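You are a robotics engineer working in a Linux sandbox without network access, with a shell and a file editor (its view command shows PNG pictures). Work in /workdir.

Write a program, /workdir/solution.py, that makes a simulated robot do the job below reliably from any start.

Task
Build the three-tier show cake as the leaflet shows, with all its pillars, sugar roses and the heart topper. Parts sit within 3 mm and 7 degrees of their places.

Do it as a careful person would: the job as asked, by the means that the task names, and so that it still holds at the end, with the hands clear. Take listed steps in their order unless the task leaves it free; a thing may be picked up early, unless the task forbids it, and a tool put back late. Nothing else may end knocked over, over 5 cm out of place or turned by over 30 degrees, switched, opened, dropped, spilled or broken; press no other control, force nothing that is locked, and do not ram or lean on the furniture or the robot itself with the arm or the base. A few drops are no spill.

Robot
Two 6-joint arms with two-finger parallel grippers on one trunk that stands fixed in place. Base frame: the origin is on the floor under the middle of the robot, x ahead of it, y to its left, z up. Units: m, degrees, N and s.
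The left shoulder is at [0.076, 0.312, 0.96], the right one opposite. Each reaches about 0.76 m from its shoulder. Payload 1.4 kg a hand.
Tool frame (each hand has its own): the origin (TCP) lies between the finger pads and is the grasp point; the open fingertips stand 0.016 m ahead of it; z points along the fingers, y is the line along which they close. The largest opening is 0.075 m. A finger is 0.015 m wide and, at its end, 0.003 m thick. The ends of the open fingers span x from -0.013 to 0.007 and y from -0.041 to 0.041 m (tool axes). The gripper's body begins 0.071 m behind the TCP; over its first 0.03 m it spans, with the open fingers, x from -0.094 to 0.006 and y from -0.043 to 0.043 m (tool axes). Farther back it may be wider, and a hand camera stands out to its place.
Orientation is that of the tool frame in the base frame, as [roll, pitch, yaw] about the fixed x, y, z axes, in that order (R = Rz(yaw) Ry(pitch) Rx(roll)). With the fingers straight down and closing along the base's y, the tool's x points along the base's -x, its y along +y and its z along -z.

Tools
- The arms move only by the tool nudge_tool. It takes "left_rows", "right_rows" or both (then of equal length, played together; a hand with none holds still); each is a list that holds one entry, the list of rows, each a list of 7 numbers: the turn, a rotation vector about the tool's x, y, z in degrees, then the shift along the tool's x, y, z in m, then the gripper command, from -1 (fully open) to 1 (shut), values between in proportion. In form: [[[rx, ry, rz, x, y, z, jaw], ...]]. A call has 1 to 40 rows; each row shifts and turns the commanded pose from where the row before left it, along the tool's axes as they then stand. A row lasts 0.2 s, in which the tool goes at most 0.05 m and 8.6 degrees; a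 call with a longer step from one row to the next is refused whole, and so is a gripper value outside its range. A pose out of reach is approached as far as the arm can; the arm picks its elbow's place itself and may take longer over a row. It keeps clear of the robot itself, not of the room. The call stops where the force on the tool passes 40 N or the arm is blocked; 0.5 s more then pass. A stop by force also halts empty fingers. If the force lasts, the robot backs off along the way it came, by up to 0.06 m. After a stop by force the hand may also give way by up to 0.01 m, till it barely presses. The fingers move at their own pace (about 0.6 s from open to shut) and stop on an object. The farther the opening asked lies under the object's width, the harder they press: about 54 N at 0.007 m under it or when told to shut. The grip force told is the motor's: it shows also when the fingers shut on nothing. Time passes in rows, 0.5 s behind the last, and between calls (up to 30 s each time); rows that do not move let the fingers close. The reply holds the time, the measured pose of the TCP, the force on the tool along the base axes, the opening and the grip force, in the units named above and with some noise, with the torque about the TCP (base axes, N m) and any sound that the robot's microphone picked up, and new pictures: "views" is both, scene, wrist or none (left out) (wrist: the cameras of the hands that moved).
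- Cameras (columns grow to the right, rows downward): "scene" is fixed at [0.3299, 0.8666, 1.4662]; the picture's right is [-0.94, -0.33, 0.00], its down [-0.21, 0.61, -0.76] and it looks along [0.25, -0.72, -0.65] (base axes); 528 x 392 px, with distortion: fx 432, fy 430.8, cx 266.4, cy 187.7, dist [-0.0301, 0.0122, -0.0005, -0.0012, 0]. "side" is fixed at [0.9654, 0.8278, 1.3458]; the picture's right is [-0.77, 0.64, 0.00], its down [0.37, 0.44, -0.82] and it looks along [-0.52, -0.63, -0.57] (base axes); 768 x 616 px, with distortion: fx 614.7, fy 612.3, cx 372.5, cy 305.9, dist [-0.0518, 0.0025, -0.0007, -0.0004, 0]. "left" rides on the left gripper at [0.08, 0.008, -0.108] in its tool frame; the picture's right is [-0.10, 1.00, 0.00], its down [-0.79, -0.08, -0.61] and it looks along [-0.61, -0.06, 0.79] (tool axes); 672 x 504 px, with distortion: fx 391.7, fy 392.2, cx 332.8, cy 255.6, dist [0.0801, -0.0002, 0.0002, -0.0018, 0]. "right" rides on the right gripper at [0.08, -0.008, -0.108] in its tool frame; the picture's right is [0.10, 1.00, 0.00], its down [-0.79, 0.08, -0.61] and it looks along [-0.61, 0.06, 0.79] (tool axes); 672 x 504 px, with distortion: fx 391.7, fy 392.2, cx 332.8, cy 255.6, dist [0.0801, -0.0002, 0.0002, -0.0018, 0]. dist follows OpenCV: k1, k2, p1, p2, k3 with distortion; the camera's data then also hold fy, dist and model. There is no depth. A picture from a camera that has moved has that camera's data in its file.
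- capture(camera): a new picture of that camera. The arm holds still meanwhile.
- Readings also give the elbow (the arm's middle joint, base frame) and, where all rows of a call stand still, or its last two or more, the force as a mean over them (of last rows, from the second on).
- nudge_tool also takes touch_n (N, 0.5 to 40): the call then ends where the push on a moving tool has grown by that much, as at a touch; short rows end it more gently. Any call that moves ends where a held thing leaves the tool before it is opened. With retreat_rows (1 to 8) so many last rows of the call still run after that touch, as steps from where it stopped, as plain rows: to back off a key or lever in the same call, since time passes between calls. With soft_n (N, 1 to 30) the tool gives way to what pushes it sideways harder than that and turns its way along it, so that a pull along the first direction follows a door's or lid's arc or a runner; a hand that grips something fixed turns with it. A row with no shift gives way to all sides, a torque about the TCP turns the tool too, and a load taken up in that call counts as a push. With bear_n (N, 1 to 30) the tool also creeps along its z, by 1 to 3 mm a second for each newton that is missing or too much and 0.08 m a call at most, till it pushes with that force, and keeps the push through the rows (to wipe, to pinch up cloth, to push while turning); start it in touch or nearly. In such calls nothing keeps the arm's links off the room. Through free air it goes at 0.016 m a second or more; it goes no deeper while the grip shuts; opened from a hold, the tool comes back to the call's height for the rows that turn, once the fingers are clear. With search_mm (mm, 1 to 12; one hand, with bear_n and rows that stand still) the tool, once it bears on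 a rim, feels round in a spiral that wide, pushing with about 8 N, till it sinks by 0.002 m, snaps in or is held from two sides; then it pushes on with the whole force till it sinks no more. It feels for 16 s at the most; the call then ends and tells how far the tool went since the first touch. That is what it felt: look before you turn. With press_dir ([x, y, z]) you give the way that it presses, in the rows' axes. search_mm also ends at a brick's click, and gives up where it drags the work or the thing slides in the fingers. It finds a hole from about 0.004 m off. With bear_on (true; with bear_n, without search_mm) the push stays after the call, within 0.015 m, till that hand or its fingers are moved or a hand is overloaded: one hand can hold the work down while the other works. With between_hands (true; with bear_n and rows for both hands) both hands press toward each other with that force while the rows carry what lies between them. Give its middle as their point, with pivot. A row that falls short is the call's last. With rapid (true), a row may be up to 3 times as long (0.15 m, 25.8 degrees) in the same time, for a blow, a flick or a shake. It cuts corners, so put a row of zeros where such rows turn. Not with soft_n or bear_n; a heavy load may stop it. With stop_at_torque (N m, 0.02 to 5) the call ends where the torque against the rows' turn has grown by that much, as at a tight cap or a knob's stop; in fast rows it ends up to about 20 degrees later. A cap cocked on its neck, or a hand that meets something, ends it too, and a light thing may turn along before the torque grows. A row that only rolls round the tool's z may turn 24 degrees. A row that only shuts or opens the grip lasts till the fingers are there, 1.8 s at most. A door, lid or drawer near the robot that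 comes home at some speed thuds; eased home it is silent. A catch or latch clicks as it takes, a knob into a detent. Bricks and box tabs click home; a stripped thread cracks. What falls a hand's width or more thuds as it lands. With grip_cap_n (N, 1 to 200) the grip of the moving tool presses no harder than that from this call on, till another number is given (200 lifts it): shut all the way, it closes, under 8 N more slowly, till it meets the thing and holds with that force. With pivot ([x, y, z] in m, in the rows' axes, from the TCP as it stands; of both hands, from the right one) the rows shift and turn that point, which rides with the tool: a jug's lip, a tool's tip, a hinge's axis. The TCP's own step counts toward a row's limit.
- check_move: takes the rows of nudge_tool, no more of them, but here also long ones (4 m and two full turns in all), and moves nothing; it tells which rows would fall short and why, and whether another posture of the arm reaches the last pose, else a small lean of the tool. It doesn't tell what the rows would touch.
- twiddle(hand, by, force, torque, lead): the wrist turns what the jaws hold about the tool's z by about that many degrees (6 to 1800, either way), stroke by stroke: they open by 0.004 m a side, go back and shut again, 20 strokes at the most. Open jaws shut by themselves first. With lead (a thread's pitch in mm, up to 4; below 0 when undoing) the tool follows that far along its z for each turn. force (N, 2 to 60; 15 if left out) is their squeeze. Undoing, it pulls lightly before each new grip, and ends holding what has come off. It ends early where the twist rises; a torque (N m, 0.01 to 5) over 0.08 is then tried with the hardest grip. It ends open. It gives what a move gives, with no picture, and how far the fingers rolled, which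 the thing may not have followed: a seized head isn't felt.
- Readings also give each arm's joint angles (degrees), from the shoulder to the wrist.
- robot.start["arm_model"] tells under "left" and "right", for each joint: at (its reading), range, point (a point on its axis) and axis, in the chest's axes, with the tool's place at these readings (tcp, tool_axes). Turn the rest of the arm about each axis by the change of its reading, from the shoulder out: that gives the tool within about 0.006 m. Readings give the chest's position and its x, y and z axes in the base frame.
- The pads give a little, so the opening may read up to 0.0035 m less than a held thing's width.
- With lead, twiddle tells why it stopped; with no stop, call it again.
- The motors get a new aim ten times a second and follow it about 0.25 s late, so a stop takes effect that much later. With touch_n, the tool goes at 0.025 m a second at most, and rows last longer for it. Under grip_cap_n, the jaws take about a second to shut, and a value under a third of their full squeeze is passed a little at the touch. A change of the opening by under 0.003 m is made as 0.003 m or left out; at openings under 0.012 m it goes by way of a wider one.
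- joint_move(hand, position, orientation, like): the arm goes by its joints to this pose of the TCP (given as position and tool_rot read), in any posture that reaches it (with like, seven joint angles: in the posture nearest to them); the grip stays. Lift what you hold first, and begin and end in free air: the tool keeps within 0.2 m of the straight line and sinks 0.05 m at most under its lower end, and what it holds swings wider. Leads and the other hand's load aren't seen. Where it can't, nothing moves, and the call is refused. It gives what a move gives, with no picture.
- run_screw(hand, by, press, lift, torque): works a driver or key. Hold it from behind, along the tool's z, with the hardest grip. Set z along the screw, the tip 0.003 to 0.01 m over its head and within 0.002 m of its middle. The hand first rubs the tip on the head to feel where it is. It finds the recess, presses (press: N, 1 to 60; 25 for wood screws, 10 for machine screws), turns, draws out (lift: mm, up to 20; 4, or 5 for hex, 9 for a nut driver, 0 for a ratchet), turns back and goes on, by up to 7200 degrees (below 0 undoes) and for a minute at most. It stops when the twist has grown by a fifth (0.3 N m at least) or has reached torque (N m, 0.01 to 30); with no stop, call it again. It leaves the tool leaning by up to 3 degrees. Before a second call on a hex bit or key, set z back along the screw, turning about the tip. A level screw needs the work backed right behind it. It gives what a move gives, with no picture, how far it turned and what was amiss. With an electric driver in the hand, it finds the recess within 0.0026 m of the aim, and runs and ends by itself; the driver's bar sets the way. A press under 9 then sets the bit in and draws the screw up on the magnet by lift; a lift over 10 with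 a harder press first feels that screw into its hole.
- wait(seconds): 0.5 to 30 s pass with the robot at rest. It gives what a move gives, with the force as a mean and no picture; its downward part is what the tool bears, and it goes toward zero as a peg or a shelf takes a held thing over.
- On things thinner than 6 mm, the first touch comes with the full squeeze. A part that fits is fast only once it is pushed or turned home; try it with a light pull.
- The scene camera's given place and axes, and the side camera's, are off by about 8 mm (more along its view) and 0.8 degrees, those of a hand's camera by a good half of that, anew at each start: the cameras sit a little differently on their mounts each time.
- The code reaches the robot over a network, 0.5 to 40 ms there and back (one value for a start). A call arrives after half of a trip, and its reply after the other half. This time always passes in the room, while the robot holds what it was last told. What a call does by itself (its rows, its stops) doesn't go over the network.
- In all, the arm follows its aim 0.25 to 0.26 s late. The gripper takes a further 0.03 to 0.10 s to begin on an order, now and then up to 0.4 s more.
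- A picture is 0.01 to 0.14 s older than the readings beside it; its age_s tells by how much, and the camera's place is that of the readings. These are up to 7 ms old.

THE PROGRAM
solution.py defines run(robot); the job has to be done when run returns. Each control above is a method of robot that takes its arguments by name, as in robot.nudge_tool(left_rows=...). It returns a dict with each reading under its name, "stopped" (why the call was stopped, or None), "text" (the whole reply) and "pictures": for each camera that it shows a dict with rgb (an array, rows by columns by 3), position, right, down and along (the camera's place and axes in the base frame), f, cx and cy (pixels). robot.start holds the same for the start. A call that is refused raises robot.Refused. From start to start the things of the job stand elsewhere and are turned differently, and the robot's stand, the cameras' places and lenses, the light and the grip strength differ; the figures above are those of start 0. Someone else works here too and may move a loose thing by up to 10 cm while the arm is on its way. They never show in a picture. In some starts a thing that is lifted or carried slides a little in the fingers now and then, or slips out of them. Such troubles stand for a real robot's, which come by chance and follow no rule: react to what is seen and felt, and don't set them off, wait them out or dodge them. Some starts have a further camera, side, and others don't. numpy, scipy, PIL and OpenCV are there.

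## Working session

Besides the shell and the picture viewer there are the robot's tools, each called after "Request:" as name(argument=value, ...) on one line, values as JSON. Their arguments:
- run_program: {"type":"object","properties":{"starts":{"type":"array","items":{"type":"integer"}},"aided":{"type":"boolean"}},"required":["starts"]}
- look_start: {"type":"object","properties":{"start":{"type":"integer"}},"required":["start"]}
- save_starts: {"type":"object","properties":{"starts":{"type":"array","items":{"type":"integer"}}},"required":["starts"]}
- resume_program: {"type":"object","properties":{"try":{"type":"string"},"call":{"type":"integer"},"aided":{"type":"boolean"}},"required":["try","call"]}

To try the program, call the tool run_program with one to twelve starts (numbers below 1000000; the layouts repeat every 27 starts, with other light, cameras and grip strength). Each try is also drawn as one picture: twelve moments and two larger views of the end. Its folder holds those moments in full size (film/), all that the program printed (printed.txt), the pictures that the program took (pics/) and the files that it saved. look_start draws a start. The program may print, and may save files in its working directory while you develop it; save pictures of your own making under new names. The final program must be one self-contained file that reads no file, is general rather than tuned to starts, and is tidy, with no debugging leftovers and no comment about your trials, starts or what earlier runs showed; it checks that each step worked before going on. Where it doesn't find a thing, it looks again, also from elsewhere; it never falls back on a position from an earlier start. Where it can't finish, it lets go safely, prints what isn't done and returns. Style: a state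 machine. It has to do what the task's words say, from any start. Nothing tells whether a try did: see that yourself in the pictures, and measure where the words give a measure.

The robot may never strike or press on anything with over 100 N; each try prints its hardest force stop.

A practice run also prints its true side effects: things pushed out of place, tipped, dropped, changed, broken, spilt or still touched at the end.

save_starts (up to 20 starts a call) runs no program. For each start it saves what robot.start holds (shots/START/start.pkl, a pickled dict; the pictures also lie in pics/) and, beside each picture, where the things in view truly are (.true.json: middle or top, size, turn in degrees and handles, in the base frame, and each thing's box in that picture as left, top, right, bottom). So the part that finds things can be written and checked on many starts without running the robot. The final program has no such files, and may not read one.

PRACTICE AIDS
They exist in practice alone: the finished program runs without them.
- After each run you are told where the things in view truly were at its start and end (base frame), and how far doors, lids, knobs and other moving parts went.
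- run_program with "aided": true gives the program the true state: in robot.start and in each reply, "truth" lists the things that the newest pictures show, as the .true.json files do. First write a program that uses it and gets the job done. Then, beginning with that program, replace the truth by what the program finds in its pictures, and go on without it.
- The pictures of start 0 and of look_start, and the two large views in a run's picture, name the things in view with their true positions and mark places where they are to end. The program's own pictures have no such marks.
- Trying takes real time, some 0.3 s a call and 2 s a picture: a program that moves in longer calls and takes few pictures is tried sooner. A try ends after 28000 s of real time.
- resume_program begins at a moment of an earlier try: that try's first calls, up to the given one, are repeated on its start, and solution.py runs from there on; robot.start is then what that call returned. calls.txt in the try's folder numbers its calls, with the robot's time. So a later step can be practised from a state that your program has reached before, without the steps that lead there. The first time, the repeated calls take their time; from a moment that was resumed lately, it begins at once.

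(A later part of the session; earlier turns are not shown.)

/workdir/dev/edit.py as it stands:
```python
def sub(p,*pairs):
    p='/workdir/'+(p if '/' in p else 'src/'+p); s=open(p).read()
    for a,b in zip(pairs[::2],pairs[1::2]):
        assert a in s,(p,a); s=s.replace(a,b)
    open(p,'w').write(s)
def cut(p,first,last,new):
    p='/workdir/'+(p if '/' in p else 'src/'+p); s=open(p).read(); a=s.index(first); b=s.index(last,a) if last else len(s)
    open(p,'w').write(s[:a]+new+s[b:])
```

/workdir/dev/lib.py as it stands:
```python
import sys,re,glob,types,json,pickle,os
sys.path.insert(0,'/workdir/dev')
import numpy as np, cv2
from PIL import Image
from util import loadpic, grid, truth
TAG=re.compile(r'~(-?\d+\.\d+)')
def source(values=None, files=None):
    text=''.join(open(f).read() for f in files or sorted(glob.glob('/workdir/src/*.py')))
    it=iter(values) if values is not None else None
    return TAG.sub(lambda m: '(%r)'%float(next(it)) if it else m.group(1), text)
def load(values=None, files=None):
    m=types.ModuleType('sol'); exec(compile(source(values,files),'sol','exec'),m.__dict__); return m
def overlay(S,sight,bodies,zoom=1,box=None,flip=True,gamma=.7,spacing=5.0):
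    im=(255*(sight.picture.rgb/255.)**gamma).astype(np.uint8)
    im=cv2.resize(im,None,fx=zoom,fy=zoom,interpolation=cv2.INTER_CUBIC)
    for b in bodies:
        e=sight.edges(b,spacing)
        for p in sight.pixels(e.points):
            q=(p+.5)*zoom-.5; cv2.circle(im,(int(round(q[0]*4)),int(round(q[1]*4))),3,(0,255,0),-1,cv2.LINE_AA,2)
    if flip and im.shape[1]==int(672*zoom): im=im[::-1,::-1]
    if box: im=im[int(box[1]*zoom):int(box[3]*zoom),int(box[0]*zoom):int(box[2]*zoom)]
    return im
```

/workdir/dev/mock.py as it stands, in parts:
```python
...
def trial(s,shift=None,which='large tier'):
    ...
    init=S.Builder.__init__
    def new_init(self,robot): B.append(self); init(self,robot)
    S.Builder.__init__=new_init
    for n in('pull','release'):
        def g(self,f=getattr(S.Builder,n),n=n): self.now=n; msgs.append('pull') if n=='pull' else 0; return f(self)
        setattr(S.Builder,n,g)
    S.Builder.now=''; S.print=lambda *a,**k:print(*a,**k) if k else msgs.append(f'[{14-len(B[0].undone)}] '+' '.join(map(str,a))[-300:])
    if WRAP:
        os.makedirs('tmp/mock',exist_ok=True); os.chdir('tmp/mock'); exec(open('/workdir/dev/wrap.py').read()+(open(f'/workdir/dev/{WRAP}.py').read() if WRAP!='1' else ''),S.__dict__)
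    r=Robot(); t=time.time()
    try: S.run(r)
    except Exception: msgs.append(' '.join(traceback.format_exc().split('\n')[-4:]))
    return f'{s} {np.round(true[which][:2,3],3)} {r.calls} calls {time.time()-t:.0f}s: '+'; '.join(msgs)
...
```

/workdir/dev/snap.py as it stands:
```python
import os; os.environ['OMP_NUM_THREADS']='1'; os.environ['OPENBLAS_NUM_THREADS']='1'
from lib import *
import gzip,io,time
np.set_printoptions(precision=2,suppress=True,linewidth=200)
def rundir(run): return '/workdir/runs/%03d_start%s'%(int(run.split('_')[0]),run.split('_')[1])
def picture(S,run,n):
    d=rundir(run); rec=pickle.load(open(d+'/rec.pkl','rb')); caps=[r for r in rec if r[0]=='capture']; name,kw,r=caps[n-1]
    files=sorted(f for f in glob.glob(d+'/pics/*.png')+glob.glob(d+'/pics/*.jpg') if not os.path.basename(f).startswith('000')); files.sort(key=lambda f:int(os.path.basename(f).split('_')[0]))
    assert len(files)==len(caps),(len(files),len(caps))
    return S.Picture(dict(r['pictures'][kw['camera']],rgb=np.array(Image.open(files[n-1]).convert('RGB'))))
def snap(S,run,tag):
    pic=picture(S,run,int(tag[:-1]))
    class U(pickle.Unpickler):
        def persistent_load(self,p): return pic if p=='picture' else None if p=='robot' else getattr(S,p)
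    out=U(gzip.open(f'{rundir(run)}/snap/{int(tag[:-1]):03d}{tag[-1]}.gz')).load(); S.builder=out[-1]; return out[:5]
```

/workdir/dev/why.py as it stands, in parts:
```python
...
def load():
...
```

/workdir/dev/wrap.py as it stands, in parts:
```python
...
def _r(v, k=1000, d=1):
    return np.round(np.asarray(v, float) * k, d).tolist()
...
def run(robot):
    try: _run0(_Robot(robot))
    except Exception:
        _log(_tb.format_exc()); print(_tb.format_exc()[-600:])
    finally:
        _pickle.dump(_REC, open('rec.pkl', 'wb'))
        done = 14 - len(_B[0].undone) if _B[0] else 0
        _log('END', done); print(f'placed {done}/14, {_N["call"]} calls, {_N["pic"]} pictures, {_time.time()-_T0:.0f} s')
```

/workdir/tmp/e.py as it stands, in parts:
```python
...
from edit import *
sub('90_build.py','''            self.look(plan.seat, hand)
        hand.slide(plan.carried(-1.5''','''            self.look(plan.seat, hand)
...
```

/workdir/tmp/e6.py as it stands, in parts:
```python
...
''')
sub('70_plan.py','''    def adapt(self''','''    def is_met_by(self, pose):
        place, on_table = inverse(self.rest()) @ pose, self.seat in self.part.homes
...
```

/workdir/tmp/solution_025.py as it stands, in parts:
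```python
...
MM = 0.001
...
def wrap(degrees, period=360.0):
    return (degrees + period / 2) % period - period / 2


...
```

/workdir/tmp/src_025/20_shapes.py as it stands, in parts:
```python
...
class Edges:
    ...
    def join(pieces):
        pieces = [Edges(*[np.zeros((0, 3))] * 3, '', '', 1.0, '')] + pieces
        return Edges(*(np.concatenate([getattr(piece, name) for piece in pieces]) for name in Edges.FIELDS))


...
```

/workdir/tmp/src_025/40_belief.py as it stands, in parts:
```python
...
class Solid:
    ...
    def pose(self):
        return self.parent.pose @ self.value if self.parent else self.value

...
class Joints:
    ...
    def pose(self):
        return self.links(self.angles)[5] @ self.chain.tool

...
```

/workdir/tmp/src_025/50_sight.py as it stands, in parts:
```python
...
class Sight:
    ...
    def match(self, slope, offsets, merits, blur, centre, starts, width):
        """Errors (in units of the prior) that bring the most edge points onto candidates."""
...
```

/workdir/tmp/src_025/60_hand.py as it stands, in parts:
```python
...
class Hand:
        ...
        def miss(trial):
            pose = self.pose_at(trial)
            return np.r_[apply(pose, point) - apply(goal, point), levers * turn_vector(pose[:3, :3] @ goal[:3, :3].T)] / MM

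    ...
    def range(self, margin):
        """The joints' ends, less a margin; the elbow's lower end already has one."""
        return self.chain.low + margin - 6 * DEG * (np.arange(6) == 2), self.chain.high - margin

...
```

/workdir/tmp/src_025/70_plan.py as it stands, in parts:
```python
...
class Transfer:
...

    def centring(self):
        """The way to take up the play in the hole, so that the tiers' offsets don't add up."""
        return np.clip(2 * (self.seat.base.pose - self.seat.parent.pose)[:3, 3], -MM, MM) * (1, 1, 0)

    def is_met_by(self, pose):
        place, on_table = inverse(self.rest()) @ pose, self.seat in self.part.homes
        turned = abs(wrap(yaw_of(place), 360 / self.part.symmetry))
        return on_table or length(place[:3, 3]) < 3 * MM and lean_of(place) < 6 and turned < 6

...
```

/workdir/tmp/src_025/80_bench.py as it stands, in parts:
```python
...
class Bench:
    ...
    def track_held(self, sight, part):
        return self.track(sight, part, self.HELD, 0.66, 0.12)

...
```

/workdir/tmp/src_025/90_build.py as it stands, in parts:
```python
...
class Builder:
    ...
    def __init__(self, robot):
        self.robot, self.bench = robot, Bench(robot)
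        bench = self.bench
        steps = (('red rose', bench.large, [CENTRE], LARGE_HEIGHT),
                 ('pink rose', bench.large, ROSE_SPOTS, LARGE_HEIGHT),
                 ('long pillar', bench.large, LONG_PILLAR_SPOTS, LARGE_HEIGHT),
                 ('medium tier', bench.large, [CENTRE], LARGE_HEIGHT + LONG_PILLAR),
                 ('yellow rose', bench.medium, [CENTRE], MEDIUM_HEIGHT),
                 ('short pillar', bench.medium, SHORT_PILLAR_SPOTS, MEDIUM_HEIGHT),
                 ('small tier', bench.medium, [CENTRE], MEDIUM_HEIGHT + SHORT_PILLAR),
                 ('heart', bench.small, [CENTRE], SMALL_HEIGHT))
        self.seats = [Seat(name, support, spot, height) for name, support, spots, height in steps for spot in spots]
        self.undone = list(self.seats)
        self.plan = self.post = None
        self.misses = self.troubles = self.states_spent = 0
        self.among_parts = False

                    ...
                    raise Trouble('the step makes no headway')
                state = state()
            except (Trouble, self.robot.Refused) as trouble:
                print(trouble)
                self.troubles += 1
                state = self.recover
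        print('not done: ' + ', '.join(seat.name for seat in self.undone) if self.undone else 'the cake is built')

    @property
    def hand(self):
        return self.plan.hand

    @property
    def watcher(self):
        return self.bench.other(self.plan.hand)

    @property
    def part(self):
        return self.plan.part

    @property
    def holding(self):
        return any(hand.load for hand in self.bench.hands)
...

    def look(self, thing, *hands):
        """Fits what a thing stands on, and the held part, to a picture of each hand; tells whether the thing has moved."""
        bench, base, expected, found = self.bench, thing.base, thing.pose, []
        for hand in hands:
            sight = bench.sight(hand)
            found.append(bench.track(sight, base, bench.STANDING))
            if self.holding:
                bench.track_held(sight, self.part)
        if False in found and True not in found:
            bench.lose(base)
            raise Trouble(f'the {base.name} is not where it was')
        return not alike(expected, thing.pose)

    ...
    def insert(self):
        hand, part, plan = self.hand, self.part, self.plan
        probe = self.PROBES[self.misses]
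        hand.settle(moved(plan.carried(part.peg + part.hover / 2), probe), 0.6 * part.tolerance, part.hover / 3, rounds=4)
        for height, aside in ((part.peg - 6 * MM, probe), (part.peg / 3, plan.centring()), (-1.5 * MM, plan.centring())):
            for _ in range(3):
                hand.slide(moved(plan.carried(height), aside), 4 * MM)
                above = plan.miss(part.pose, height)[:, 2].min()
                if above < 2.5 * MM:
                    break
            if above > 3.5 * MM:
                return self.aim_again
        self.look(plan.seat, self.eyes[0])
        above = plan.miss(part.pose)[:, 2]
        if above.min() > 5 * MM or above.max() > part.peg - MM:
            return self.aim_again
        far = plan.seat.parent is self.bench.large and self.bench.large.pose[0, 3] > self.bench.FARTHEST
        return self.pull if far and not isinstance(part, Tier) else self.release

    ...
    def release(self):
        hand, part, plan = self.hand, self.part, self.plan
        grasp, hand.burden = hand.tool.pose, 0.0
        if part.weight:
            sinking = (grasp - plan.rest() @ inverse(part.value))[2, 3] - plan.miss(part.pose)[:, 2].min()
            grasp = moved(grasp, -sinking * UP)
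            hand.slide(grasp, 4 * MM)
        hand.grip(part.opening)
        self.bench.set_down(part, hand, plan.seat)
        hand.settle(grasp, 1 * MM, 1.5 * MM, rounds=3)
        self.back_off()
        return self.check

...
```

```bash
cd /workdir && cat > dev/stack2.py <<'EOF'
# believed lateral miss of each held tier/heart at the last look of insert, against the true end offsets
from snap import *
import re
S=load()
TRUE={'24':dict(zip([297,*range(309,320)],zip([(-1,-1),(0,0),(0,1),(0,0),(0,-1),(0,-1),(0,-1),(0,-1),(0,0),(0,0),(0,-1),(1,0)],
 [(-1,0),(0,1),(0,2),(2,0),(0,-1),(0,-2),(-1,-1),(0,-2),(-1,0),(1,1),(-1,-2),(0,0)],[(-1,0),(0,0),(0,2),(2,-1),(0,-1),(-1,-2),(0,-1),(-1,-2),(0,1),(0,0),(-2,-1),(-1,0)])))}
run=sys.argv[1]; np.set_printoptions(precision=1,sign=' ')
for d in sorted(glob.glob(f'runs/{int(run):03d}_start*')):
    s=d.split('start')[1]; st=None; pics={}
    for l in open(d+'/log.txt'):
        if l.startswith('=='): st=l.split()[1]
        m=re.match(r'\s+pic(\d+) \w (medium tier|small tier|heart):.*inhand',l)
        if m and st=='insert': pics[m[2]]=m[1]
    T=np.array([(0,0),*TRUE.get(run,{}).get(int(s),[(9,9)]*3)]); out=[]
    for k,n in enumerate(('medium tier','small tier','heart')):
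        bench,sight,thing,_,_=snap(S,f'{run}_{s}',pics[n]+'h'); plan=S.builder.plan
        a=plan.miss(thing.pose).mean(0)*1e3; bench.track_held(sight,thing); b=plan.miss(thing.pose).mean(0)*1e3
        z=plan.hand.tool.pose[:2,2]
        out.append(f'{n[:3]} {plan.hand.side[0]} az{np.degrees(np.arctan2(z[1],z[0])):4.0f} {a[:2]} {b[:2]} true {T[k+1]-T[k]}')
    print(s,' | '.join(out))
EOF
python3 dev/stack2.py 24
```

```text
297 med l az -59 [-0.1 -0.2] [ 0.3 -0.2] true [-1 -1] | sma r az -15 [-0.2 -0.7] [-0.6  0.1] true [ 0  1] | hea l az  -5 [ 1.2  0.3] [ 0.7  0.4] true [ 0  0]
309 med l az   4 [-0.1 -0.3] [-0. -0.] true [ 0  0] | sma r az  34 [ 0.2 -0.7] [-0.5  0.6] true [ 0  1] | hea l az   0 [ 1.2  0.3] [ 0.7  0.5] true [ 0 -1]
310 med l az -40 [-0.3  0.5] [-0.5 -0. ] true [ 0  1] | sma r az  26 [ 0.4 -0.2] [-0.1  0.4] true [ 0  1] | hea r az   1 [ 1.  -0.1] [ 1.  0.] true [ 0  0]
311 med l az -21 [ 0.   0.1] [-0.3  0.3] true [ 0  0] | sma r az  -2 [ 0.3  0.2] [ 0.7  0.8] true [ 2  0] | hea r az  -2 [-0.  -0.5] [ 0.  -0.5] true [ 0 -1]
312 med l az -31 [ 0.6  0.3] [-0.1 -1. ] true [ 0 -1] | sma r az  27 [-0.5 -0.1] [ 0.5  0.2] true [ 0  0] | hea l az  -6 [-0.  -0.3] [-0.1 -0.3] true [ 0  0]
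313 med l az -18 [ 0.3 -0.5] [ 0.2 -0.8] true [ 0 -1] | sma r az  27 [-0.9 -0.1] [-0.5 -0.1] true [ 0 -1] | hea l az   0 [ 0.2  0.1] [-0.5  0.2] true [-1  0]
314 med l az -16 [ 0.5 -0.5] [ 0.3 -0.9] true [ 0 -1] | sma r az  29 [-0.7 -0.8] [-1.8  0.4] true [-1  0] | hea r az   3 [ 1.6 -1.3] [ 1.1 -1.6] true [ 1  0]
315 med l az -71 [-0.1 -0.3] [ 0.8  0.1] true [ 0 -1] | sma r az   4 [-0.3 -0.3] [-0.7  0.5] true [ 0 -1] | hea l az   4 [-0.3 -0.9] [-1.2 -0.8] true [-1  0]
316 med l az -63 [ 0.3 -0.2] [ 0.5  0.2] true [ 0  0] | sma r az   8 [-0.5 -1.3] [-0.9  0.3] true [-1  0] | hea r az  -3 [ 1.7 -0.3] [ 1.1 -0.3] true [ 1  1]
317 med l az -43 [ 0.3  0.1] [ 0.3  0.2] true [ 0  0] | sma r az -15 [ 1.5  1.2] [ 0.7  2. ] true [ 1  1] | hea r az  -6 [ 0.3 -0.1] [ 0.1 -0.2] true [-1 -1]
318 med l az  -9 [ 0.4 -0.4] [ 0.5 -0.5] true [ 0 -1] | sma r az  16 [-1.2  0.5] [-1.1  0.4] true [-1 -1] | hea r az   6 [ 0.7 -0.5] [ 0.  -0.6] true [-1  1]
319 med l az -70 [ 0.1  0.5] [ 0.8  0.6] true [ 1  0] | sma r az  -5 [-1.1 -0.7] [-0.8 -0.3] true [-1  0] | hea r az  -4 [-0.4 -0.5] [-0.5 -0.4] true [-1  0]
```

```bash
cd /workdir && python3 - <<'EOF'
import sys; sys.path.insert(0,'dev')
from edit import *
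cut('70_plan.py',"    def centring(self):","    def is_met_by","")
sub('90_build.py',"""        self.undone = list(self.seats)
""","""        self.undone = list(self.seats)
        self.off_axis = {thing: np.zeros(3) for thing in bench.things + bench.risers}
""","""    def look(self, thing, *hands):
""","""    @property
    def centring(self):
        \"\"\"The way to take up the play in the hole, so that the tiers' offsets from the cake's axis don't add up.\"\"\"
        return np.clip(-0.7 * self.off_axis[self.plan.seat.parent], -1.2 * MM, 1.2 * MM)

    def look(self, thing, *hands):
""","(part.peg / 3, plan.centring()), (-1.5 * MM, plan.centring())):","(part.peg / 3, self.centring), (-1.5 * MM, self.centring)):",
"""        grasp, hand.burden = hand.tool.pose, 0.0
""","""        grasp, hand.burden = hand.tool.pose, 0.0
        self.off_axis[part] = self.off_axis[plan.seat.parent] + plan.miss(part.pose).mean(0) * (1, 1, 0)
""")
sub('dev/wrap.py',"""print(f'placed {done}/14, {_N["call"]} calls, {_N["pic"]} pictures, {_time.time()-_T0:.0f} s')""",
"""print(f'placed {done}/14', [_r(_B[0].off_axis[p][:2]) for p in _B[0].bench.parts if p.name in ('medium tier', 'small tier', 'heart')])""")
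EOF
grep -n "centring" src/*.py dev/emu.py dev/resume.py; WRAP=1 python3 -u dev/mock.py 7 8 && dev/build.sh dev/wrap.py && cp -r src tmp/src_027; python3 -c "print([(s,s%27) for s in (412,419,418,313,315,318,400)], 432%27)"
```

```text
src/90_build.py:68:    def centring(self):
src/90_build.py:221:        for height, aside in ((part.peg - 6 * MM, probe), (part.peg / 3, self.centring), (-1.5 * MM, self.centring)):
7 [0.596 0.026] 283 calls 89s: [14] the cake is built; [14] placed 14/14 [[-0.0, 0.1], [-0.0, -0.3], [0.1, 0.1]]
[(412, 7), (419, 14), (418, 13), (313, 16), (315, 18), (318, 21), (400, 22)] 0
```

Request:
run_program(starts=[439,446,445,448,450,453,454,449,452,432,437,441])

```text
start 439: the program ran to its end; ended at 806 s after 605 calls; force stops 0; side effects: none; picture: runs/027_start439/film.png
truly, at the start (base frame, m): large dummy tier middle [0.596, 0.025, 0.783], turned -90.0 degrees; medium dummy tier middle [0.571, 0.445, 0.803], turned -86.0 degrees; small dummy tier middle [0.522, -0.364, 0.798], turned -30.0 degrees; long pillar middle [0.446, 0.263, 0.794], turned 91.0 degrees; short pillar middle [0.447, 0.207, 0.786], turned 91.0 degrees; long pillar middle [0.504, 0.265, 0.794], turned 91.0 degrees; short pillar middle [0.505, 0.209, 0.786], turned 91.0 degrees; long pillar middle [0.562, 0.266, 0.794], turned 91.0 degrees; short pillar middle [0.563, 0.21, 0.786], turned 91.0 degrees; pink sugar rose middle [0.463, -0.208, 0.774], turned -122.0 degrees; pink sugar rose middle [0.522, -0.154, 0.774], turned 138.0 degrees; pink sugar rose middle [0.578, -0.212, 0.774], turned -22.0 degrees; red sugar rose middle [0.464, -0.152, 0.778], turned 88.0 degrees; yellow sugar rose middle [0.521, -0.21, 0.774], turned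 -72.0 degrees; heart topper middle [0.58, -0.156, 0.793], turned -92.0 degrees; wooden riser middle [0.522, -0.364, 0.758], turned 125.0 degrees
truly, at the end (base frame, m): large dummy tier middle [0.596, 0.025, 0.783], turned -90.0 degrees; medium dummy tier middle [0.596, 0.024, 0.916], turned -91.0 degrees; small dummy tier middle [0.597, 0.025, 1.023], turned -91.0 degrees; long pillar middle [0.642, 0.024, 0.845], turned 90.0 degrees; short pillar middle [0.63, 0.024, 0.965], turned 109.0 degrees; long pillar middle [0.573, 0.065, 0.845], turned 90.0 degrees; short pillar middle [0.58, 0.054, 0.965], turned 90.0 degrees; long pillar middle [0.573, -0.015, 0.845], turned 94.0 degrees; short pillar middle [0.578, -0.004, 0.965], turned 91.0 degrees; pink sugar rose middle [0.636, -0.043, 0.825], turned -120.0 degrees; pink sugar rose middle [0.637, 0.092, 0.825], turned 142.0 degrees; pink sugar rose middle [0.519, 0.026, 0.825], turned -21.0 degrees; red sugar rose middle [0.597, 0.026, 0.829], turned 89.0 degrees; yellow sugar rose middle [0.596, 0.024, 0.953], turned -71.0 degrees; heart topper middle [0.596, 0.024, 1.074], turned -91.0 degrees; wooden riser middle [0.522, -0.365, 0.758], turned 125.0 degrees
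the cake is built
placed 14/14 [[-0.6, 0.0], [-0.3, -0.4], [0.5, 0.9]]

start 446: the program ran to its end; ended at 810 s after 624 calls; force stops 0; side effects: none; picture: runs/027_start446/film.png
truly, at the start (base frame, m): large dummy tier middle [0.627, 0.018, 0.783], turned -91.0 degrees; medium dummy tier middle [0.474, 0.42, 0.803], turned -95.0 degrees; small dummy tier middle [0.469, -0.363, 0.798], turned -59.0 degrees; long pillar middle [0.462, 0.253, 0.794], turned 91.0 degrees; short pillar middle [0.462, 0.197, 0.786], turned 91.0 degrees; long pillar middle [0.52, 0.254, 0.794], turned 91.0 degrees; short pillar middle [0.52, 0.198, 0.786], turned 91.0 degrees; long pillar middle [0.578, 0.255, 0.794], turned 91.0 degrees; short pillar middle [0.578, 0.199, 0.786], turned 91.0 degrees; pink sugar rose middle [0.472, -0.213, 0.774], turned -120.0 degrees; pink sugar rose middle [0.53, -0.157, 0.774], turned 140.0 degrees; pink sugar rose middle [0.588, -0.213, 0.774], turned -20.0 degrees; red sugar rose middle [0.472, -0.157, 0.778], turned 90.0 degrees; yellow sugar rose middle [0.53, -0.213, 0.774], turned -70.0 degrees; heart topper middle [0.588, -0.157, 0.793], turned -90.0 degrees; wooden riser middle [0.469, -0.363, 0.758], turned 96.0 degrees
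truly, at the end (base frame, m): large dummy tier middle [0.627, 0.018, 0.783], turned -91.0 degrees; medium dummy tier middle [0.628, 0.017, 0.916], turned -91.0 degrees; small dummy tier middle [0.628, 0.017, 1.023], turned -91.0 degrees; long pillar middle [0.674, 0.017, 0.845], turned 73.0 degrees; short pillar middle [0.662, 0.016, 0.965], turned 41.0 degrees; long pillar middle [0.605, 0.058, 0.845], turned 89.0 degrees; short pillar middle [0.612, 0.047, 0.965], turned 90.0 degrees; long pillar middle [0.604, -0.022, 0.845], turned 89.0 degrees; short pillar middle [0.611, -0.012, 0.965], turned 115.0 degrees; pink sugar rose middle [0.666, -0.05, 0.825], turned -121.0 degrees; pink sugar rose middle [0.668, 0.085, 0.825], turned 144.0 degrees; pink sugar rose middle [0.549, 0.02, 0.825], turned -21.0 degrees; red sugar rose middle [0.628, 0.018, 0.829], turned 89.0 degrees; yellow sugar rose middle [0.629, 0.018, 0.953], turned -75.0 degrees; heart topper middle [0.627, 0.017, 1.074], turned -91.0 degrees; wooden riser middle [0.468, -0.364, 0.758], turned 97.0 degrees
the cake is built
placed 14/14 [[-2.1, 1.1], [-0.9, 0.0], [-0.9, 1.4]]

start 445: the program ran to its end; ended at 761 s after 556 calls; force stops 0; side effects: none; picture: runs/027_start445/film.png
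truly, at the start (base frame, m): large dummy tier middle [0.56, 0.015, 0.783], turned -90.0 degrees; medium dummy tier middle [0.453, 0.444, 0.803], turned -74.0 degrees; small dummy tier middle [0.667, -0.33, 0.798], turned -86.0 degrees; long pillar middle [0.443, 0.26, 0.794], turned 84.0 degrees; short pillar middle [0.438, 0.204, 0.786], turned 84.0 degrees; long pillar middle [0.501, 0.254, 0.794], turned 84.0 degrees; short pillar middle [0.495, 0.198, 0.786], turned 84.0 degrees; long pillar middle [0.559, 0.248, 0.794], turned 84.0 degrees; short pillar middle [0.553, 0.192, 0.786], turned 84.0 degrees; pink sugar rose middle [0.472, -0.213, 0.774], turned -120.0 degrees; pink sugar rose middle [0.53, -0.157, 0.774], turned 140.0 degrees; pink sugar rose middle [0.588, -0.213, 0.774], turned -20.0 degrees; red sugar rose middle [0.472, -0.157, 0.778], turned 90.0 degrees; yellow sugar rose middle [0.53, -0.213, 0.774], turned -70.0 degrees; heart topper middle [0.588, -0.157, 0.793], turned -90.0 degrees; pillar rack middle [0.498, 0.226, 0.758], turned -96.0 degrees
truly, at the end (base frame, m): large dummy tier middle [0.56, 0.015, 0.783], turned -90.0 degrees; medium dummy tier middle [0.56, 0.015, 0.916], turned -90.0 degrees; small dummy tier middle [0.56, 0.014, 1.023], turned -91.0 degrees; long pillar middle [0.606, 0.014, 0.845], turned 90.0 degrees; short pillar middle [0.594, 0.014, 0.965], turned 94.0 degrees; long pillar middle [0.537, 0.055, 0.845], turned 90.0 degrees; short pillar middle [0.543, 0.044, 0.965], turned 90.0 degrees; long pillar middle [0.537, -0.026, 0.845], turned 90.0 degrees; short pillar middle [0.543, -0.015, 0.965], turned 91.0 degrees; pink sugar rose middle [0.599, 0.083, 0.825], turned -123.0 degrees; pink sugar rose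 middle [0.6, -0.054, 0.825], turned 140.0 degrees; pink sugar rose middle [0.482, 0.015, 0.825], turned -21.0 degrees; red sugar rose middle [0.561, 0.015, 0.829], turned 90.0 degrees; yellow sugar rose middle [0.56, 0.016, 0.953], turned -70.0 degrees; heart topper middle [0.56, 0.014, 1.074], turned -91.0 degrees; wooden riser middle [0.453, 0.444, 0.758], turned 81.0 degrees
the cake is built
placed 14/14 [[-0.7, 0.1], [0.6, -0.0], [-0.1, 0.1]]

start 448: the program ran to its end; ended at 814 s after 596 calls; force stops 0; side effects: none; picture: runs/027_start448/film.png
truly, at the start (base frame, m): large dummy tier middle [0.617, 0.034, 0.783], turned -88.0 degrees; medium dummy tier middle [0.615, 0.462, 0.803], turned -96.0 degrees; small dummy tier middle [0.639, -0.354, 0.798], turned -90.0 degrees; long pillar middle [0.472, 0.273, 0.794], turned 90.0 degrees; short pillar middle [0.472, 0.217, 0.786], turned 90.0 degrees; long pillar middle [0.53, 0.273, 0.794], turned 90.0 degrees; short pillar middle [0.53, 0.217, 0.786], turned 90.0 degrees; long pillar middle [0.588, 0.273, 0.794], turned 90.0 degrees; short pillar middle [0.588, 0.217, 0.786], turned 90.0 degrees; pink sugar rose middle [0.434, -0.208, 0.774], turned -119.0 degrees; pink sugar rose middle [0.491, -0.152, 0.774], turned 141.0 degrees; pink sugar rose middle [0.55, -0.207, 0.774], turned -19.0 degrees; red sugar rose middle [0.433, -0.152, 0.778], turned 91.0 degrees; yellow sugar rose middle [0.492, -0.208, 0.774], turned -69.0 degrees; heart topper middle [0.549, -0.151, 0.793], turned -89.0 degrees; pillar rack middle [0.53, 0.245, 0.758], turned -90.0 degrees
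truly, at the end (base frame, m): large dummy tier middle [0.617, 0.034, 0.783], turned -88.0 degrees; medium dummy tier middle [0.617, 0.035, 0.916], turned -88.0 degrees; small dummy tier middle [0.617, 0.034, 1.023], turned -88.0 degrees; long pillar middle [0.663, 0.036, 0.845], turned 91.0 degrees; short pillar middle [0.651, 0.036, 0.965], turned 102.0 degrees; long pillar middle [0.593, 0.073, 0.845], turned 92.0 degrees; short pillar middle [0.599, 0.063, 0.965], turned 92.0 degrees; long pillar middle [0.596, -0.006, 0.845], turned 91.0 degrees; short pillar middle [0.601, 0.004, 0.965], turned 94.0 degrees; pink sugar rose middle [0.659, -0.032, 0.825], turned -77.0 degrees; pink sugar rose middle [0.654, 0.103, 0.825], turned 151.0 degrees; pink sugar rose middle [0.539, 0.032, 0.825], turned -17.0 degrees; red sugar rose middle [0.617, 0.035, 0.829], turned 92.0 degrees; yellow sugar rose middle [0.617, 0.035, 0.953], turned -68.0 degrees; heart topper middle [0.617, 0.034, 1.074], turned -87.0 degrees; pillar rack middle [0.53, 0.245, 0.758], turned -90.0 degrees
the cake is built
placed 14/14 [[0.1, 1.0], [1.7, 0.9], [0.6, 1.7]]

start 450: the program ran to its end; ended at 780 s after 584 calls; force stops 0; side effects: none; picture: runs/027_start450/film.png
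truly, at the start (base frame, m): large dummy tier middle [0.612, 0.041, 0.783], turned -86.0 degrees; medium dummy tier middle [0.54, 0.451, 0.803], turned -35.0 degrees; small dummy tier middle [0.518, -0.345, 0.798], turned -55.0 degrees; long pillar middle [0.472, 0.273, 0.794], turned 90.0 degrees; short pillar middle [0.472, 0.217, 0.786], turned 90.0 degrees; long pillar middle [0.53, 0.273, 0.794], turned 90.0 degrees; short pillar middle [0.53, 0.217, 0.786], turned 90.0 degrees; long pillar middle [0.588, 0.273, 0.794], turned 90.0 degrees; short pillar middle [0.588, 0.217, 0.786], turned 90.0 degrees; pink sugar rose middle [0.491, -0.197, 0.774], turned -117.0 degrees; pink sugar rose middle [0.545, -0.138, 0.774], turned 143.0 degrees; pink sugar rose middle [0.606, -0.191, 0.774], turned -17.0 degrees; red sugar rose middle [0.487, -0.142, 0.778], turned 93.0 degrees; yellow sugar rose middle [0.548, -0.194, 0.774], turned -67.0 degrees; heart topper middle [0.603, -0.135, 0.793], turned -87.0 degrees; wooden riser middle [0.518, -0.345, 0.758], turned 100.0 degrees
truly, at the end (base frame, m): large dummy tier middle [0.612, 0.041, 0.783], turned -86.0 degrees; medium dummy tier middle [0.612, 0.041, 0.916], turned -86.0 degrees; small dummy tier middle [0.612, 0.04, 1.023], turned -85.0 degrees; long pillar middle [0.657, 0.044, 0.845], turned 94.0 degrees; short pillar middle [0.646, 0.043, 0.965], turned 99.0 degrees; long pillar middle [0.586, 0.078, 0.845], turned 94.0 degrees; short pillar middle [0.593, 0.068, 0.965], turned 95.0 degrees; long pillar middle [0.591, -0.001, 0.845], turned 92.0 degrees; short pillar middle [0.597, 0.01, 0.965], turned 96.0 degrees; pink sugar rose middle [0.655, -0.024, 0.825], turned -116.0 degrees; pink sugar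 rose middle [0.647, 0.111, 0.825], turned 145.0 degrees; pink sugar rose middle [0.535, 0.035, 0.825], turned -16.0 degrees; red sugar rose middle [0.612, 0.042, 0.829], turned 95.0 degrees; yellow sugar rose middle [0.612, 0.041, 0.953], turned -66.0 degrees; heart topper middle [0.611, 0.041, 1.074], turned -86.0 degrees; wooden riser middle [0.519, -0.344, 0.758], turned 101.0 degrees
the cake is built
placed 14/14 [[0.5, 0.6], [0.8, 0.8], [0.9, 0.2]]

start 453: the program ran to its end; ended at 800 s after 597 calls; force stops 0; side effects: none; picture: runs/027_start453/film.png
truly, at the start (base frame, m): large dummy tier middle [0.584, 0.023, 0.783], turned -85.0 degrees; medium dummy tier middle [0.638, 0.434, 0.803], turned -91.0 degrees; small dummy tier middle [0.636, -0.35, 0.798], turned -64.0 degrees; long pillar middle [0.435, 0.259, 0.794], turned 93.0 degrees; short pillar middle [0.439, 0.203, 0.786], turned 93.0 degrees; long pillar middle [0.493, 0.262, 0.794], turned 93.0 degrees; short pillar middle [0.497, 0.206, 0.786], turned 93.0 degrees; long pillar middle [0.551, 0.266, 0.794], turned 93.0 degrees; short pillar middle [0.554, 0.21, 0.786], turned 93.0 degrees; pink sugar rose middle [0.472, -0.213, 0.774], turned -120.0 degrees; pink sugar rose middle [0.53, -0.157, 0.774], turned 140.0 degrees; pink sugar rose middle [0.588, -0.213, 0.774], turned -20.0 degrees; red sugar rose middle [0.472, -0.157, 0.778], turned 90.0 degrees; yellow sugar rose middle [0.53, -0.213, 0.774], turned -70.0 degrees; heart topper middle [0.588, -0.157, 0.793], turned -90.0 degrees; pillar rack middle [0.495, 0.234, 0.758], turned -87.0 degrees
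truly, at the end (base frame, m): large dummy tier middle [0.584, 0.023, 0.783], turned -85.0 degrees; medium dummy tier middle [0.583, 0.022, 0.916], turned -84.0 degrees; small dummy tier middle [0.583, 0.023, 1.023], turned -84.0 degrees; long pillar middle [0.63, 0.027, 0.845], turned 95.0 degrees; short pillar middle [0.617, 0.026, 0.965], turned 117.0 degrees; long pillar middle [0.557, 0.06, 0.845], turned 95.0 degrees; short pillar middle [0.563, 0.05, 0.965], turned 96.0 degrees; long pillar middle [0.564, -0.019, 0.845], turned 98.0 degrees; short pillar middle [0.569, -0.008, 0.965], turned 96.0 degrees; pink sugar rose middle [0.617, 0.094, 0.825], turned -114.0 degrees; pink sugar rose middle [0.63, -0.041, 0.825], turned 146.0 degrees; pink sugar rose middle [0.506, 0.016, 0.825], turned -15.0 degrees; red sugar rose middle [0.584, 0.023, 0.829], turned 95.0 degrees; yellow sugar rose middle [0.584, 0.022, 0.953], turned -65.0 degrees; heart topper middle [0.582, 0.023, 1.074], turned -83.0 degrees; pillar rack middle [0.495, 0.234, 0.758], turned -87.0 degrees
not found: pillar rack
the cake is built
placed 14/14 [[-0.5, 0.4], [0.6, 1.4], [0.0, 2.4]]

start 454: the program ran to its end; ended at 771 s after 561 calls; force stops 0; side effects: none; picture: runs/027_start454/film.png
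truly, at the start (base frame, m): large dummy tier middle [0.54, 0.021, 0.783], turned -95.0 degrees; medium dummy tier middle [0.525, 0.426, 0.803], turned -46.0 degrees; small dummy tier middle [0.602, -0.337, 0.798], turned -57.0 degrees; long pillar middle [0.457, 0.27, 0.794], turned 90.0 degrees; short pillar middle [0.457, 0.214, 0.786], turned 90.0 degrees; long pillar middle [0.515, 0.27, 0.794], turned 90.0 degrees; short pillar middle [0.515, 0.214, 0.786], turned 90.0 degrees; long pillar middle [0.573, 0.27, 0.794], turned 90.0 degrees; short pillar middle [0.573, 0.214, 0.786], turned 90.0 degrees; pink sugar rose middle [0.472, -0.213, 0.774], turned -120.0 degrees; pink sugar rose middle [0.53, -0.157, 0.774], turned 140.0 degrees; pink sugar rose middle [0.588, -0.213, 0.774], turned -20.0 degrees; red sugar rose middle [0.472, -0.157, 0.778], turned 90.0 degrees; yellow sugar rose middle [0.53, -0.213, 0.774], turned -70.0 degrees; heart topper middle [0.588, -0.157, 0.793], turned -90.0 degrees; wooden riser middle [0.525, 0.426, 0.758], turned 109.0 degrees
truly, at the end (base frame, m): large dummy tier middle [0.54, 0.021, 0.783], turned -95.0 degrees; medium dummy tier middle [0.54, 0.02, 0.916], turned -95.0 degrees; small dummy tier middle [0.539, 0.02, 1.023], turned -95.0 degrees; long pillar middle [0.586, 0.017, 0.845], turned 85.0 degrees; short pillar middle [0.574, 0.017, 0.965], turned 80.0 degrees; long pillar middle [0.521, 0.062, 0.845], turned 85.0 degrees; short pillar middle [0.525, 0.051, 0.965], turned 85.0 degrees; long pillar middle [0.514, -0.017, 0.845], turned 85.0 degrees; short pillar middle [0.52, -0.008, 0.965], turned 85.0 degrees; pink sugar rose middle [0.585, 0.086, 0.825], turned -127.0 degrees; pink sugar rose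 middle [0.574, -0.049, 0.825], turned 134.0 degrees; pink sugar rose middle [0.463, 0.028, 0.825], turned -25.0 degrees; red sugar rose middle [0.541, 0.022, 0.829], turned 85.0 degrees; yellow sugar rose middle [0.54, 0.021, 0.953], turned -75.0 degrees; heart topper middle [0.539, 0.021, 1.074], turned -95.0 degrees; wooden riser middle [0.525, 0.426, 0.758], turned 109.0 degrees
the cake is built
placed 14/14 [[0.7, -0.0], [0.6, -0.1], [0.2, 1.1]]

start 449: the program ran to its end; ended at 759 s after 572 calls; force stops 0; side effects: none; picture: runs/027_start449/film.png
truly, at the start (base frame, m): large dummy tier middle [0.582, 0.02, 0.783], turned -87.0 degrees; medium dummy tier middle [0.557, 0.427, 0.803], turned -97.0 degrees; small dummy tier middle [0.491, -0.364, 0.798], turned -83.0 degrees; long pillar middle [0.472, 0.256, 0.794], turned 93.0 degrees; short pillar middle [0.475, 0.2, 0.786], turned 93.0 degrees; long pillar middle [0.529, 0.259, 0.794], turned 93.0 degrees; short pillar middle [0.533, 0.203, 0.786], turned 93.0 degrees; long pillar middle [0.587, 0.262, 0.794], turned 93.0 degrees; short pillar middle [0.59, 0.206, 0.786], turned 93.0 degrees; pink sugar rose middle [0.472, -0.213, 0.774], turned -120.0 degrees; pink sugar rose middle [0.53, -0.157, 0.774], turned 140.0 degrees; pink sugar rose middle [0.588, -0.213, 0.774], turned -20.0 degrees; red sugar rose middle [0.472, -0.157, 0.778], turned 90.0 degrees; yellow sugar rose middle [0.53, -0.213, 0.774], turned -70.0 degrees; heart topper middle [0.588, -0.157, 0.793], turned -90.0 degrees; wooden riser middle [0.491, -0.364, 0.758], turned 72.0 degrees
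truly, at the end (base frame, m): large dummy tier middle [0.582, 0.02, 0.783], turned -87.0 degrees; medium dummy tier middle [0.583, 0.019, 0.916], turned -87.0 degrees; small dummy tier middle [0.583, 0.018, 1.023], turned -87.0 degrees; long pillar middle [0.629, 0.022, 0.845], turned 93.0 degrees; short pillar middle [0.617, 0.02, 0.965], turned 81.0 degrees; long pillar middle [0.557, 0.058, 0.845], turned 93.0 degrees; short pillar middle [0.564, 0.047, 0.965], turned 93.0 degrees; long pillar middle [0.562, -0.022, 0.845], turned 94.0 degrees; short pillar middle [0.568, -0.012, 0.965], turned 93.0 degrees; pink sugar rose middle [0.618, 0.089, 0.825], turned -98.0 degrees; pink sugar rose middle [0.626, -0.045, 0.825], turned 144.0 degrees; pink sugar rose middle [0.505, 0.015, 0.825], turned -17.0 degrees; red sugar rose middle [0.582, 0.02, 0.829], turned 93.0 degrees; yellow sugar rose middle [0.583, 0.018, 0.953], turned -69.0 degrees; heart topper middle [0.583, 0.018, 1.074], turned -87.0 degrees; wooden riser middle [0.491, -0.364, 0.758], turned 73.0 degrees
the cake is built
placed 14/14 [[-0.2, 0.1], [0.0, 0.2], [-0.5, 0.8]]

start 452: the program ran to its end; ended at 795 s after 589 calls; force stops 0; side effects: none; picture: runs/027_start452/film.png
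truly, at the start (base frame, m): large dummy tier middle [0.53, 0.033, 0.783], turned -94.0 degrees; medium dummy tier middle [0.531, 0.406, 0.803], turned -84.0 degrees; small dummy tier middle [0.644, -0.37, 0.798], turned -34.0 degrees; long pillar middle [0.472, 0.273, 0.794], turned 90.0 degrees; short pillar middle [0.472, 0.217, 0.786], turned 90.0 degrees; long pillar middle [0.53, 0.273, 0.794], turned 90.0 degrees; short pillar middle [0.53, 0.217, 0.786], turned 90.0 degrees; long pillar middle [0.588, 0.273, 0.794], turned 90.0 degrees; short pillar middle [0.588, 0.217, 0.786], turned 90.0 degrees; pink sugar rose middle [0.481, -0.204, 0.774], turned -118.0 degrees; pink sugar rose middle [0.536, -0.146, 0.774], turned 142.0 degrees; pink sugar rose middle [0.596, -0.199, 0.774], turned -18.0 degrees; red sugar rose middle [0.478, -0.148, 0.778], turned 92.0 degrees; yellow sugar rose middle [0.538, -0.201, 0.774], turned -68.0 degrees; heart topper middle [0.594, -0.143, 0.793], turned -88.0 degrees; wooden riser middle [0.531, 0.406, 0.758], turned 71.0 degrees
truly, at the end (base frame, m): large dummy tier middle [0.53, 0.033, 0.783], turned -94.0 degrees; medium dummy tier middle [0.531, 0.034, 0.916], turned -93.0 degrees; small dummy tier middle [0.53, 0.034, 1.023], turned -94.0 degrees; long pillar middle [0.577, 0.03, 0.845], turned 85.0 degrees; short pillar middle [0.564, 0.032, 0.965], turned 87.0 degrees; long pillar middle [0.51, 0.075, 0.845], turned 88.0 degrees; short pillar middle [0.516, 0.064, 0.965], turned 87.0 degrees; long pillar middle [0.505, -0.005, 0.845], turned 86.0 degrees; short pillar middle [0.511, 0.006, 0.965], turned 96.0 degrees; pink sugar rose middle [0.574, 0.099, 0.825], turned -125.0 degrees; pink sugar rose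 middle [0.565, -0.036, 0.825], turned 136.0 degrees; pink sugar rose middle [0.452, 0.039, 0.825], turned -23.0 degrees; red sugar rose middle [0.531, 0.034, 0.829], turned 86.0 degrees; yellow sugar rose middle [0.53, 0.034, 0.953], turned -73.0 degrees; heart topper middle [0.53, 0.034, 1.074], turned -94.0 degrees; wooden riser middle [0.531, 0.406, 0.758], turned 71.0 degrees
the cake is built
placed 14/14 [[0.4, 0.5], [1.1, -0.2], [0.7, -0.2]]

start 432: the program ran to its end; ended at 843 s after 625 calls; force stops 0; side effects: none; picture: runs/027_start432/film.png
truly, at the start (base frame, m): large dummy tier middle [0.609, 0.034, 0.783], turned -94.0 degrees; medium dummy tier middle [0.57, 0.42, 0.803], turned -61.0 degrees; small dummy tier middle [0.478, -0.335, 0.798], turned -43.0 degrees; long pillar middle [0.468, 0.272, 0.794], turned 87.0 degrees; short pillar middle [0.466, 0.216, 0.786], turned 87.0 degrees; long pillar middle [0.526, 0.268, 0.794], turned 87.0 degrees; short pillar middle [0.523, 0.213, 0.786], turned 87.0 degrees; long pillar middle [0.584, 0.265, 0.794], turned 87.0 degrees; short pillar middle [0.581, 0.21, 0.786], turned 87.0 degrees; pink sugar rose middle [0.472, -0.213, 0.774], turned -120.0 degrees; pink sugar rose middle [0.53, -0.157, 0.774], turned 140.0 degrees; pink sugar rose middle [0.588, -0.213, 0.774], turned -20.0 degrees; red sugar rose middle [0.472, -0.157, 0.778], turned 90.0 degrees; yellow sugar rose middle [0.53, -0.213, 0.774], turned -70.0 degrees; heart topper middle [0.588, -0.157, 0.793], turned -90.0 degrees; wooden riser middle [0.478, -0.335, 0.758], turned 112.0 degrees
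truly, at the end (base frame, m): large dummy tier middle [0.609, 0.034, 0.783], turned -94.0 degrees; medium dummy tier middle [0.609, 0.035, 0.916], turned -94.0 degrees; small dummy tier middle [0.608, 0.034, 1.023], turned -94.0 degrees; long pillar middle [0.655, 0.031, 0.845], turned 87.0 degrees; short pillar middle [0.643, 0.032, 0.965], turned 102.0 degrees; long pillar middle [0.588, 0.076, 0.845], turned 86.0 degrees; short pillar middle [0.594, 0.065, 0.965], turned 85.0 degrees; long pillar middle [0.583, -0.004, 0.845], turned 84.0 degrees; short pillar middle [0.59, 0.006, 0.965], turned 114.0 degrees; pink sugar rose middle [0.643, -0.035, 0.825], turned -124.0 degrees; pink sugar rose middle [0.652, 0.099, 0.825], turned 152.0 degrees; pink sugar rose middle [0.53, 0.04, 0.825], turned -24.0 degrees; red sugar rose middle [0.61, 0.034, 0.829], turned 86.0 degrees; yellow sugar rose middle [0.608, 0.035, 0.953], turned -59.0 degrees; heart topper middle [0.609, 0.034, 1.074], turned -94.0 degrees; wooden riser middle [0.478, -0.335, 0.758], turned 112.0 degrees
the cake is built
placed 14/14 [[0.8, -0.1], [0.9, 0.8], [0.0, 0.9]]

start 437: the program ran to its end; ended at 778 s after 574 calls; force stops 0; side effects: none; picture: runs/027_start437/film.png
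truly, at the start (base frame, m): large dummy tier middle [0.582, 0.028, 0.783], turned -93.0 degrees; medium dummy tier middle [0.614, 0.46, 0.803], turned -84.0 degrees; small dummy tier middle [0.465, -0.34, 0.798], turned -38.0 degrees; long pillar middle [0.472, 0.273, 0.794], turned 90.0 degrees; short pillar middle [0.472, 0.217, 0.786], turned 90.0 degrees; long pillar middle [0.53, 0.273, 0.794], turned 90.0 degrees; short pillar middle [0.53, 0.217, 0.786], turned 90.0 degrees; long pillar middle [0.588, 0.273, 0.794], turned 90.0 degrees; short pillar middle [0.588, 0.217, 0.786], turned 90.0 degrees; pink sugar rose middle [0.472, -0.213, 0.774], turned -120.0 degrees; pink sugar rose middle [0.53, -0.157, 0.774], turned 140.0 degrees; pink sugar rose middle [0.588, -0.213, 0.774], turned -20.0 degrees; red sugar rose middle [0.472, -0.157, 0.778], turned 90.0 degrees; yellow sugar rose middle [0.53, -0.213, 0.774], turned -70.0 degrees; heart topper middle [0.588, -0.157, 0.793], turned -90.0 degrees; wooden riser middle [0.465, -0.34, 0.758], turned 117.0 degrees
truly, at the end (base frame, m): large dummy tier middle [0.582, 0.028, 0.783], turned -93.0 degrees; medium dummy tier middle [0.582, 0.028, 0.916], turned -92.0 degrees; small dummy tier middle [0.581, 0.028, 1.023], turned -93.0 degrees; long pillar middle [0.628, 0.027, 0.845], turned 87.0 degrees; short pillar middle [0.616, 0.027, 0.965], turned 87.0 degrees; long pillar middle [0.561, 0.069, 0.845], turned 88.0 degrees; short pillar middle [0.566, 0.059, 0.965], turned 87.0 degrees; long pillar middle [0.557, -0.01, 0.845], turned 87.0 degrees; short pillar middle [0.563, -0.001, 0.965], turned 89.0 degrees; pink sugar rose middle [0.618, -0.04, 0.825], turned -123.0 degrees; pink sugar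 rose middle [0.624, 0.095, 0.825], turned 138.0 degrees; pink sugar rose middle [0.504, 0.032, 0.825], turned -22.0 degrees; red sugar rose middle [0.583, 0.029, 0.829], turned 87.0 degrees; yellow sugar rose middle [0.582, 0.028, 0.953], turned -63.0 degrees; heart topper middle [0.581, 0.027, 1.074], turned -92.0 degrees; wooden riser middle [0.465, -0.34, 0.758], turned 117.0 degrees
the cake is built
placed 14/14 [[0.5, -0.4], [0.4, 0.5], [0.7, 0.6]]

start 441: the program ran to its end; ended at 753 s after 543 calls; force stops 0; side effects: none; picture: runs/027_start441/film.png
truly, at the start (base frame, m): large dummy tier middle [0.591, 0.043, 0.783], turned -92.0 degrees; medium dummy tier middle [0.448, 0.429, 0.803], turned -81.0 degrees; small dummy tier middle [0.676, -0.356, 0.798], turned -96.0 degrees; long pillar middle [0.472, 0.273, 0.794], turned 90.0 degrees; short pillar middle [0.472, 0.217, 0.786], turned 90.0 degrees; long pillar middle [0.53, 0.273, 0.794], turned 90.0 degrees; short pillar middle [0.53, 0.217, 0.786], turned 90.0 degrees; long pillar middle [0.588, 0.273, 0.794], turned 90.0 degrees; short pillar middle [0.588, 0.217, 0.786], turned 90.0 degrees; pink sugar rose middle [0.465, -0.196, 0.774], turned -120.0 degrees; pink sugar rose middle [0.522, -0.14, 0.774], turned 140.0 degrees; pink sugar rose middle [0.581, -0.196, 0.774], turned -20.0 degrees; red sugar rose middle [0.464, -0.14, 0.778], turned 90.0 degrees; yellow sugar rose middle [0.523, -0.196, 0.774], turned -70.0 degrees; heart topper middle [0.58, -0.14, 0.793], turned -90.0 degrees; wooden riser middle [0.448, 0.429, 0.758], turned 74.0 degrees
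truly, at the end (base frame, m): large dummy tier middle [0.591, 0.043, 0.783], turned -92.0 degrees; medium dummy tier middle [0.592, 0.043, 0.916], turned -92.0 degrees; small dummy tier middle [0.591, 0.044, 1.023], turned -92.0 degrees; long pillar middle [0.638, 0.041, 0.845], turned 88.0 degrees; short pillar middle [0.626, 0.042, 0.965], turned 93.0 degrees; long pillar middle [0.57, 0.084, 0.845], turned 87.0 degrees; short pillar middle [0.576, 0.073, 0.965], turned 89.0 degrees; long pillar middle [0.567, 0.004, 0.845], turned 87.0 degrees; short pillar middle [0.574, 0.014, 0.965], turned 88.0 degrees; pink sugar rose middle [0.628, -0.026, 0.825], turned -122.0 degrees; pink sugar rose middle [0.633, 0.109, 0.825], turned 138.0 degrees; pink sugar rose middle [0.514, 0.046, 0.825], turned -22.0 degrees; red sugar rose middle [0.592, 0.043, 0.829], turned 88.0 degrees; yellow sugar rose middle [0.593, 0.043, 0.953], turned -73.0 degrees; heart topper middle [0.592, 0.043, 1.074], turned -92.0 degrees; wooden riser middle [0.448, 0.429, 0.758], turned 74.0 degrees
the cake is built
placed 14/14 [[-0.3, -0.1], [0.1, 0.8], [-0.7, 1.3]]
```

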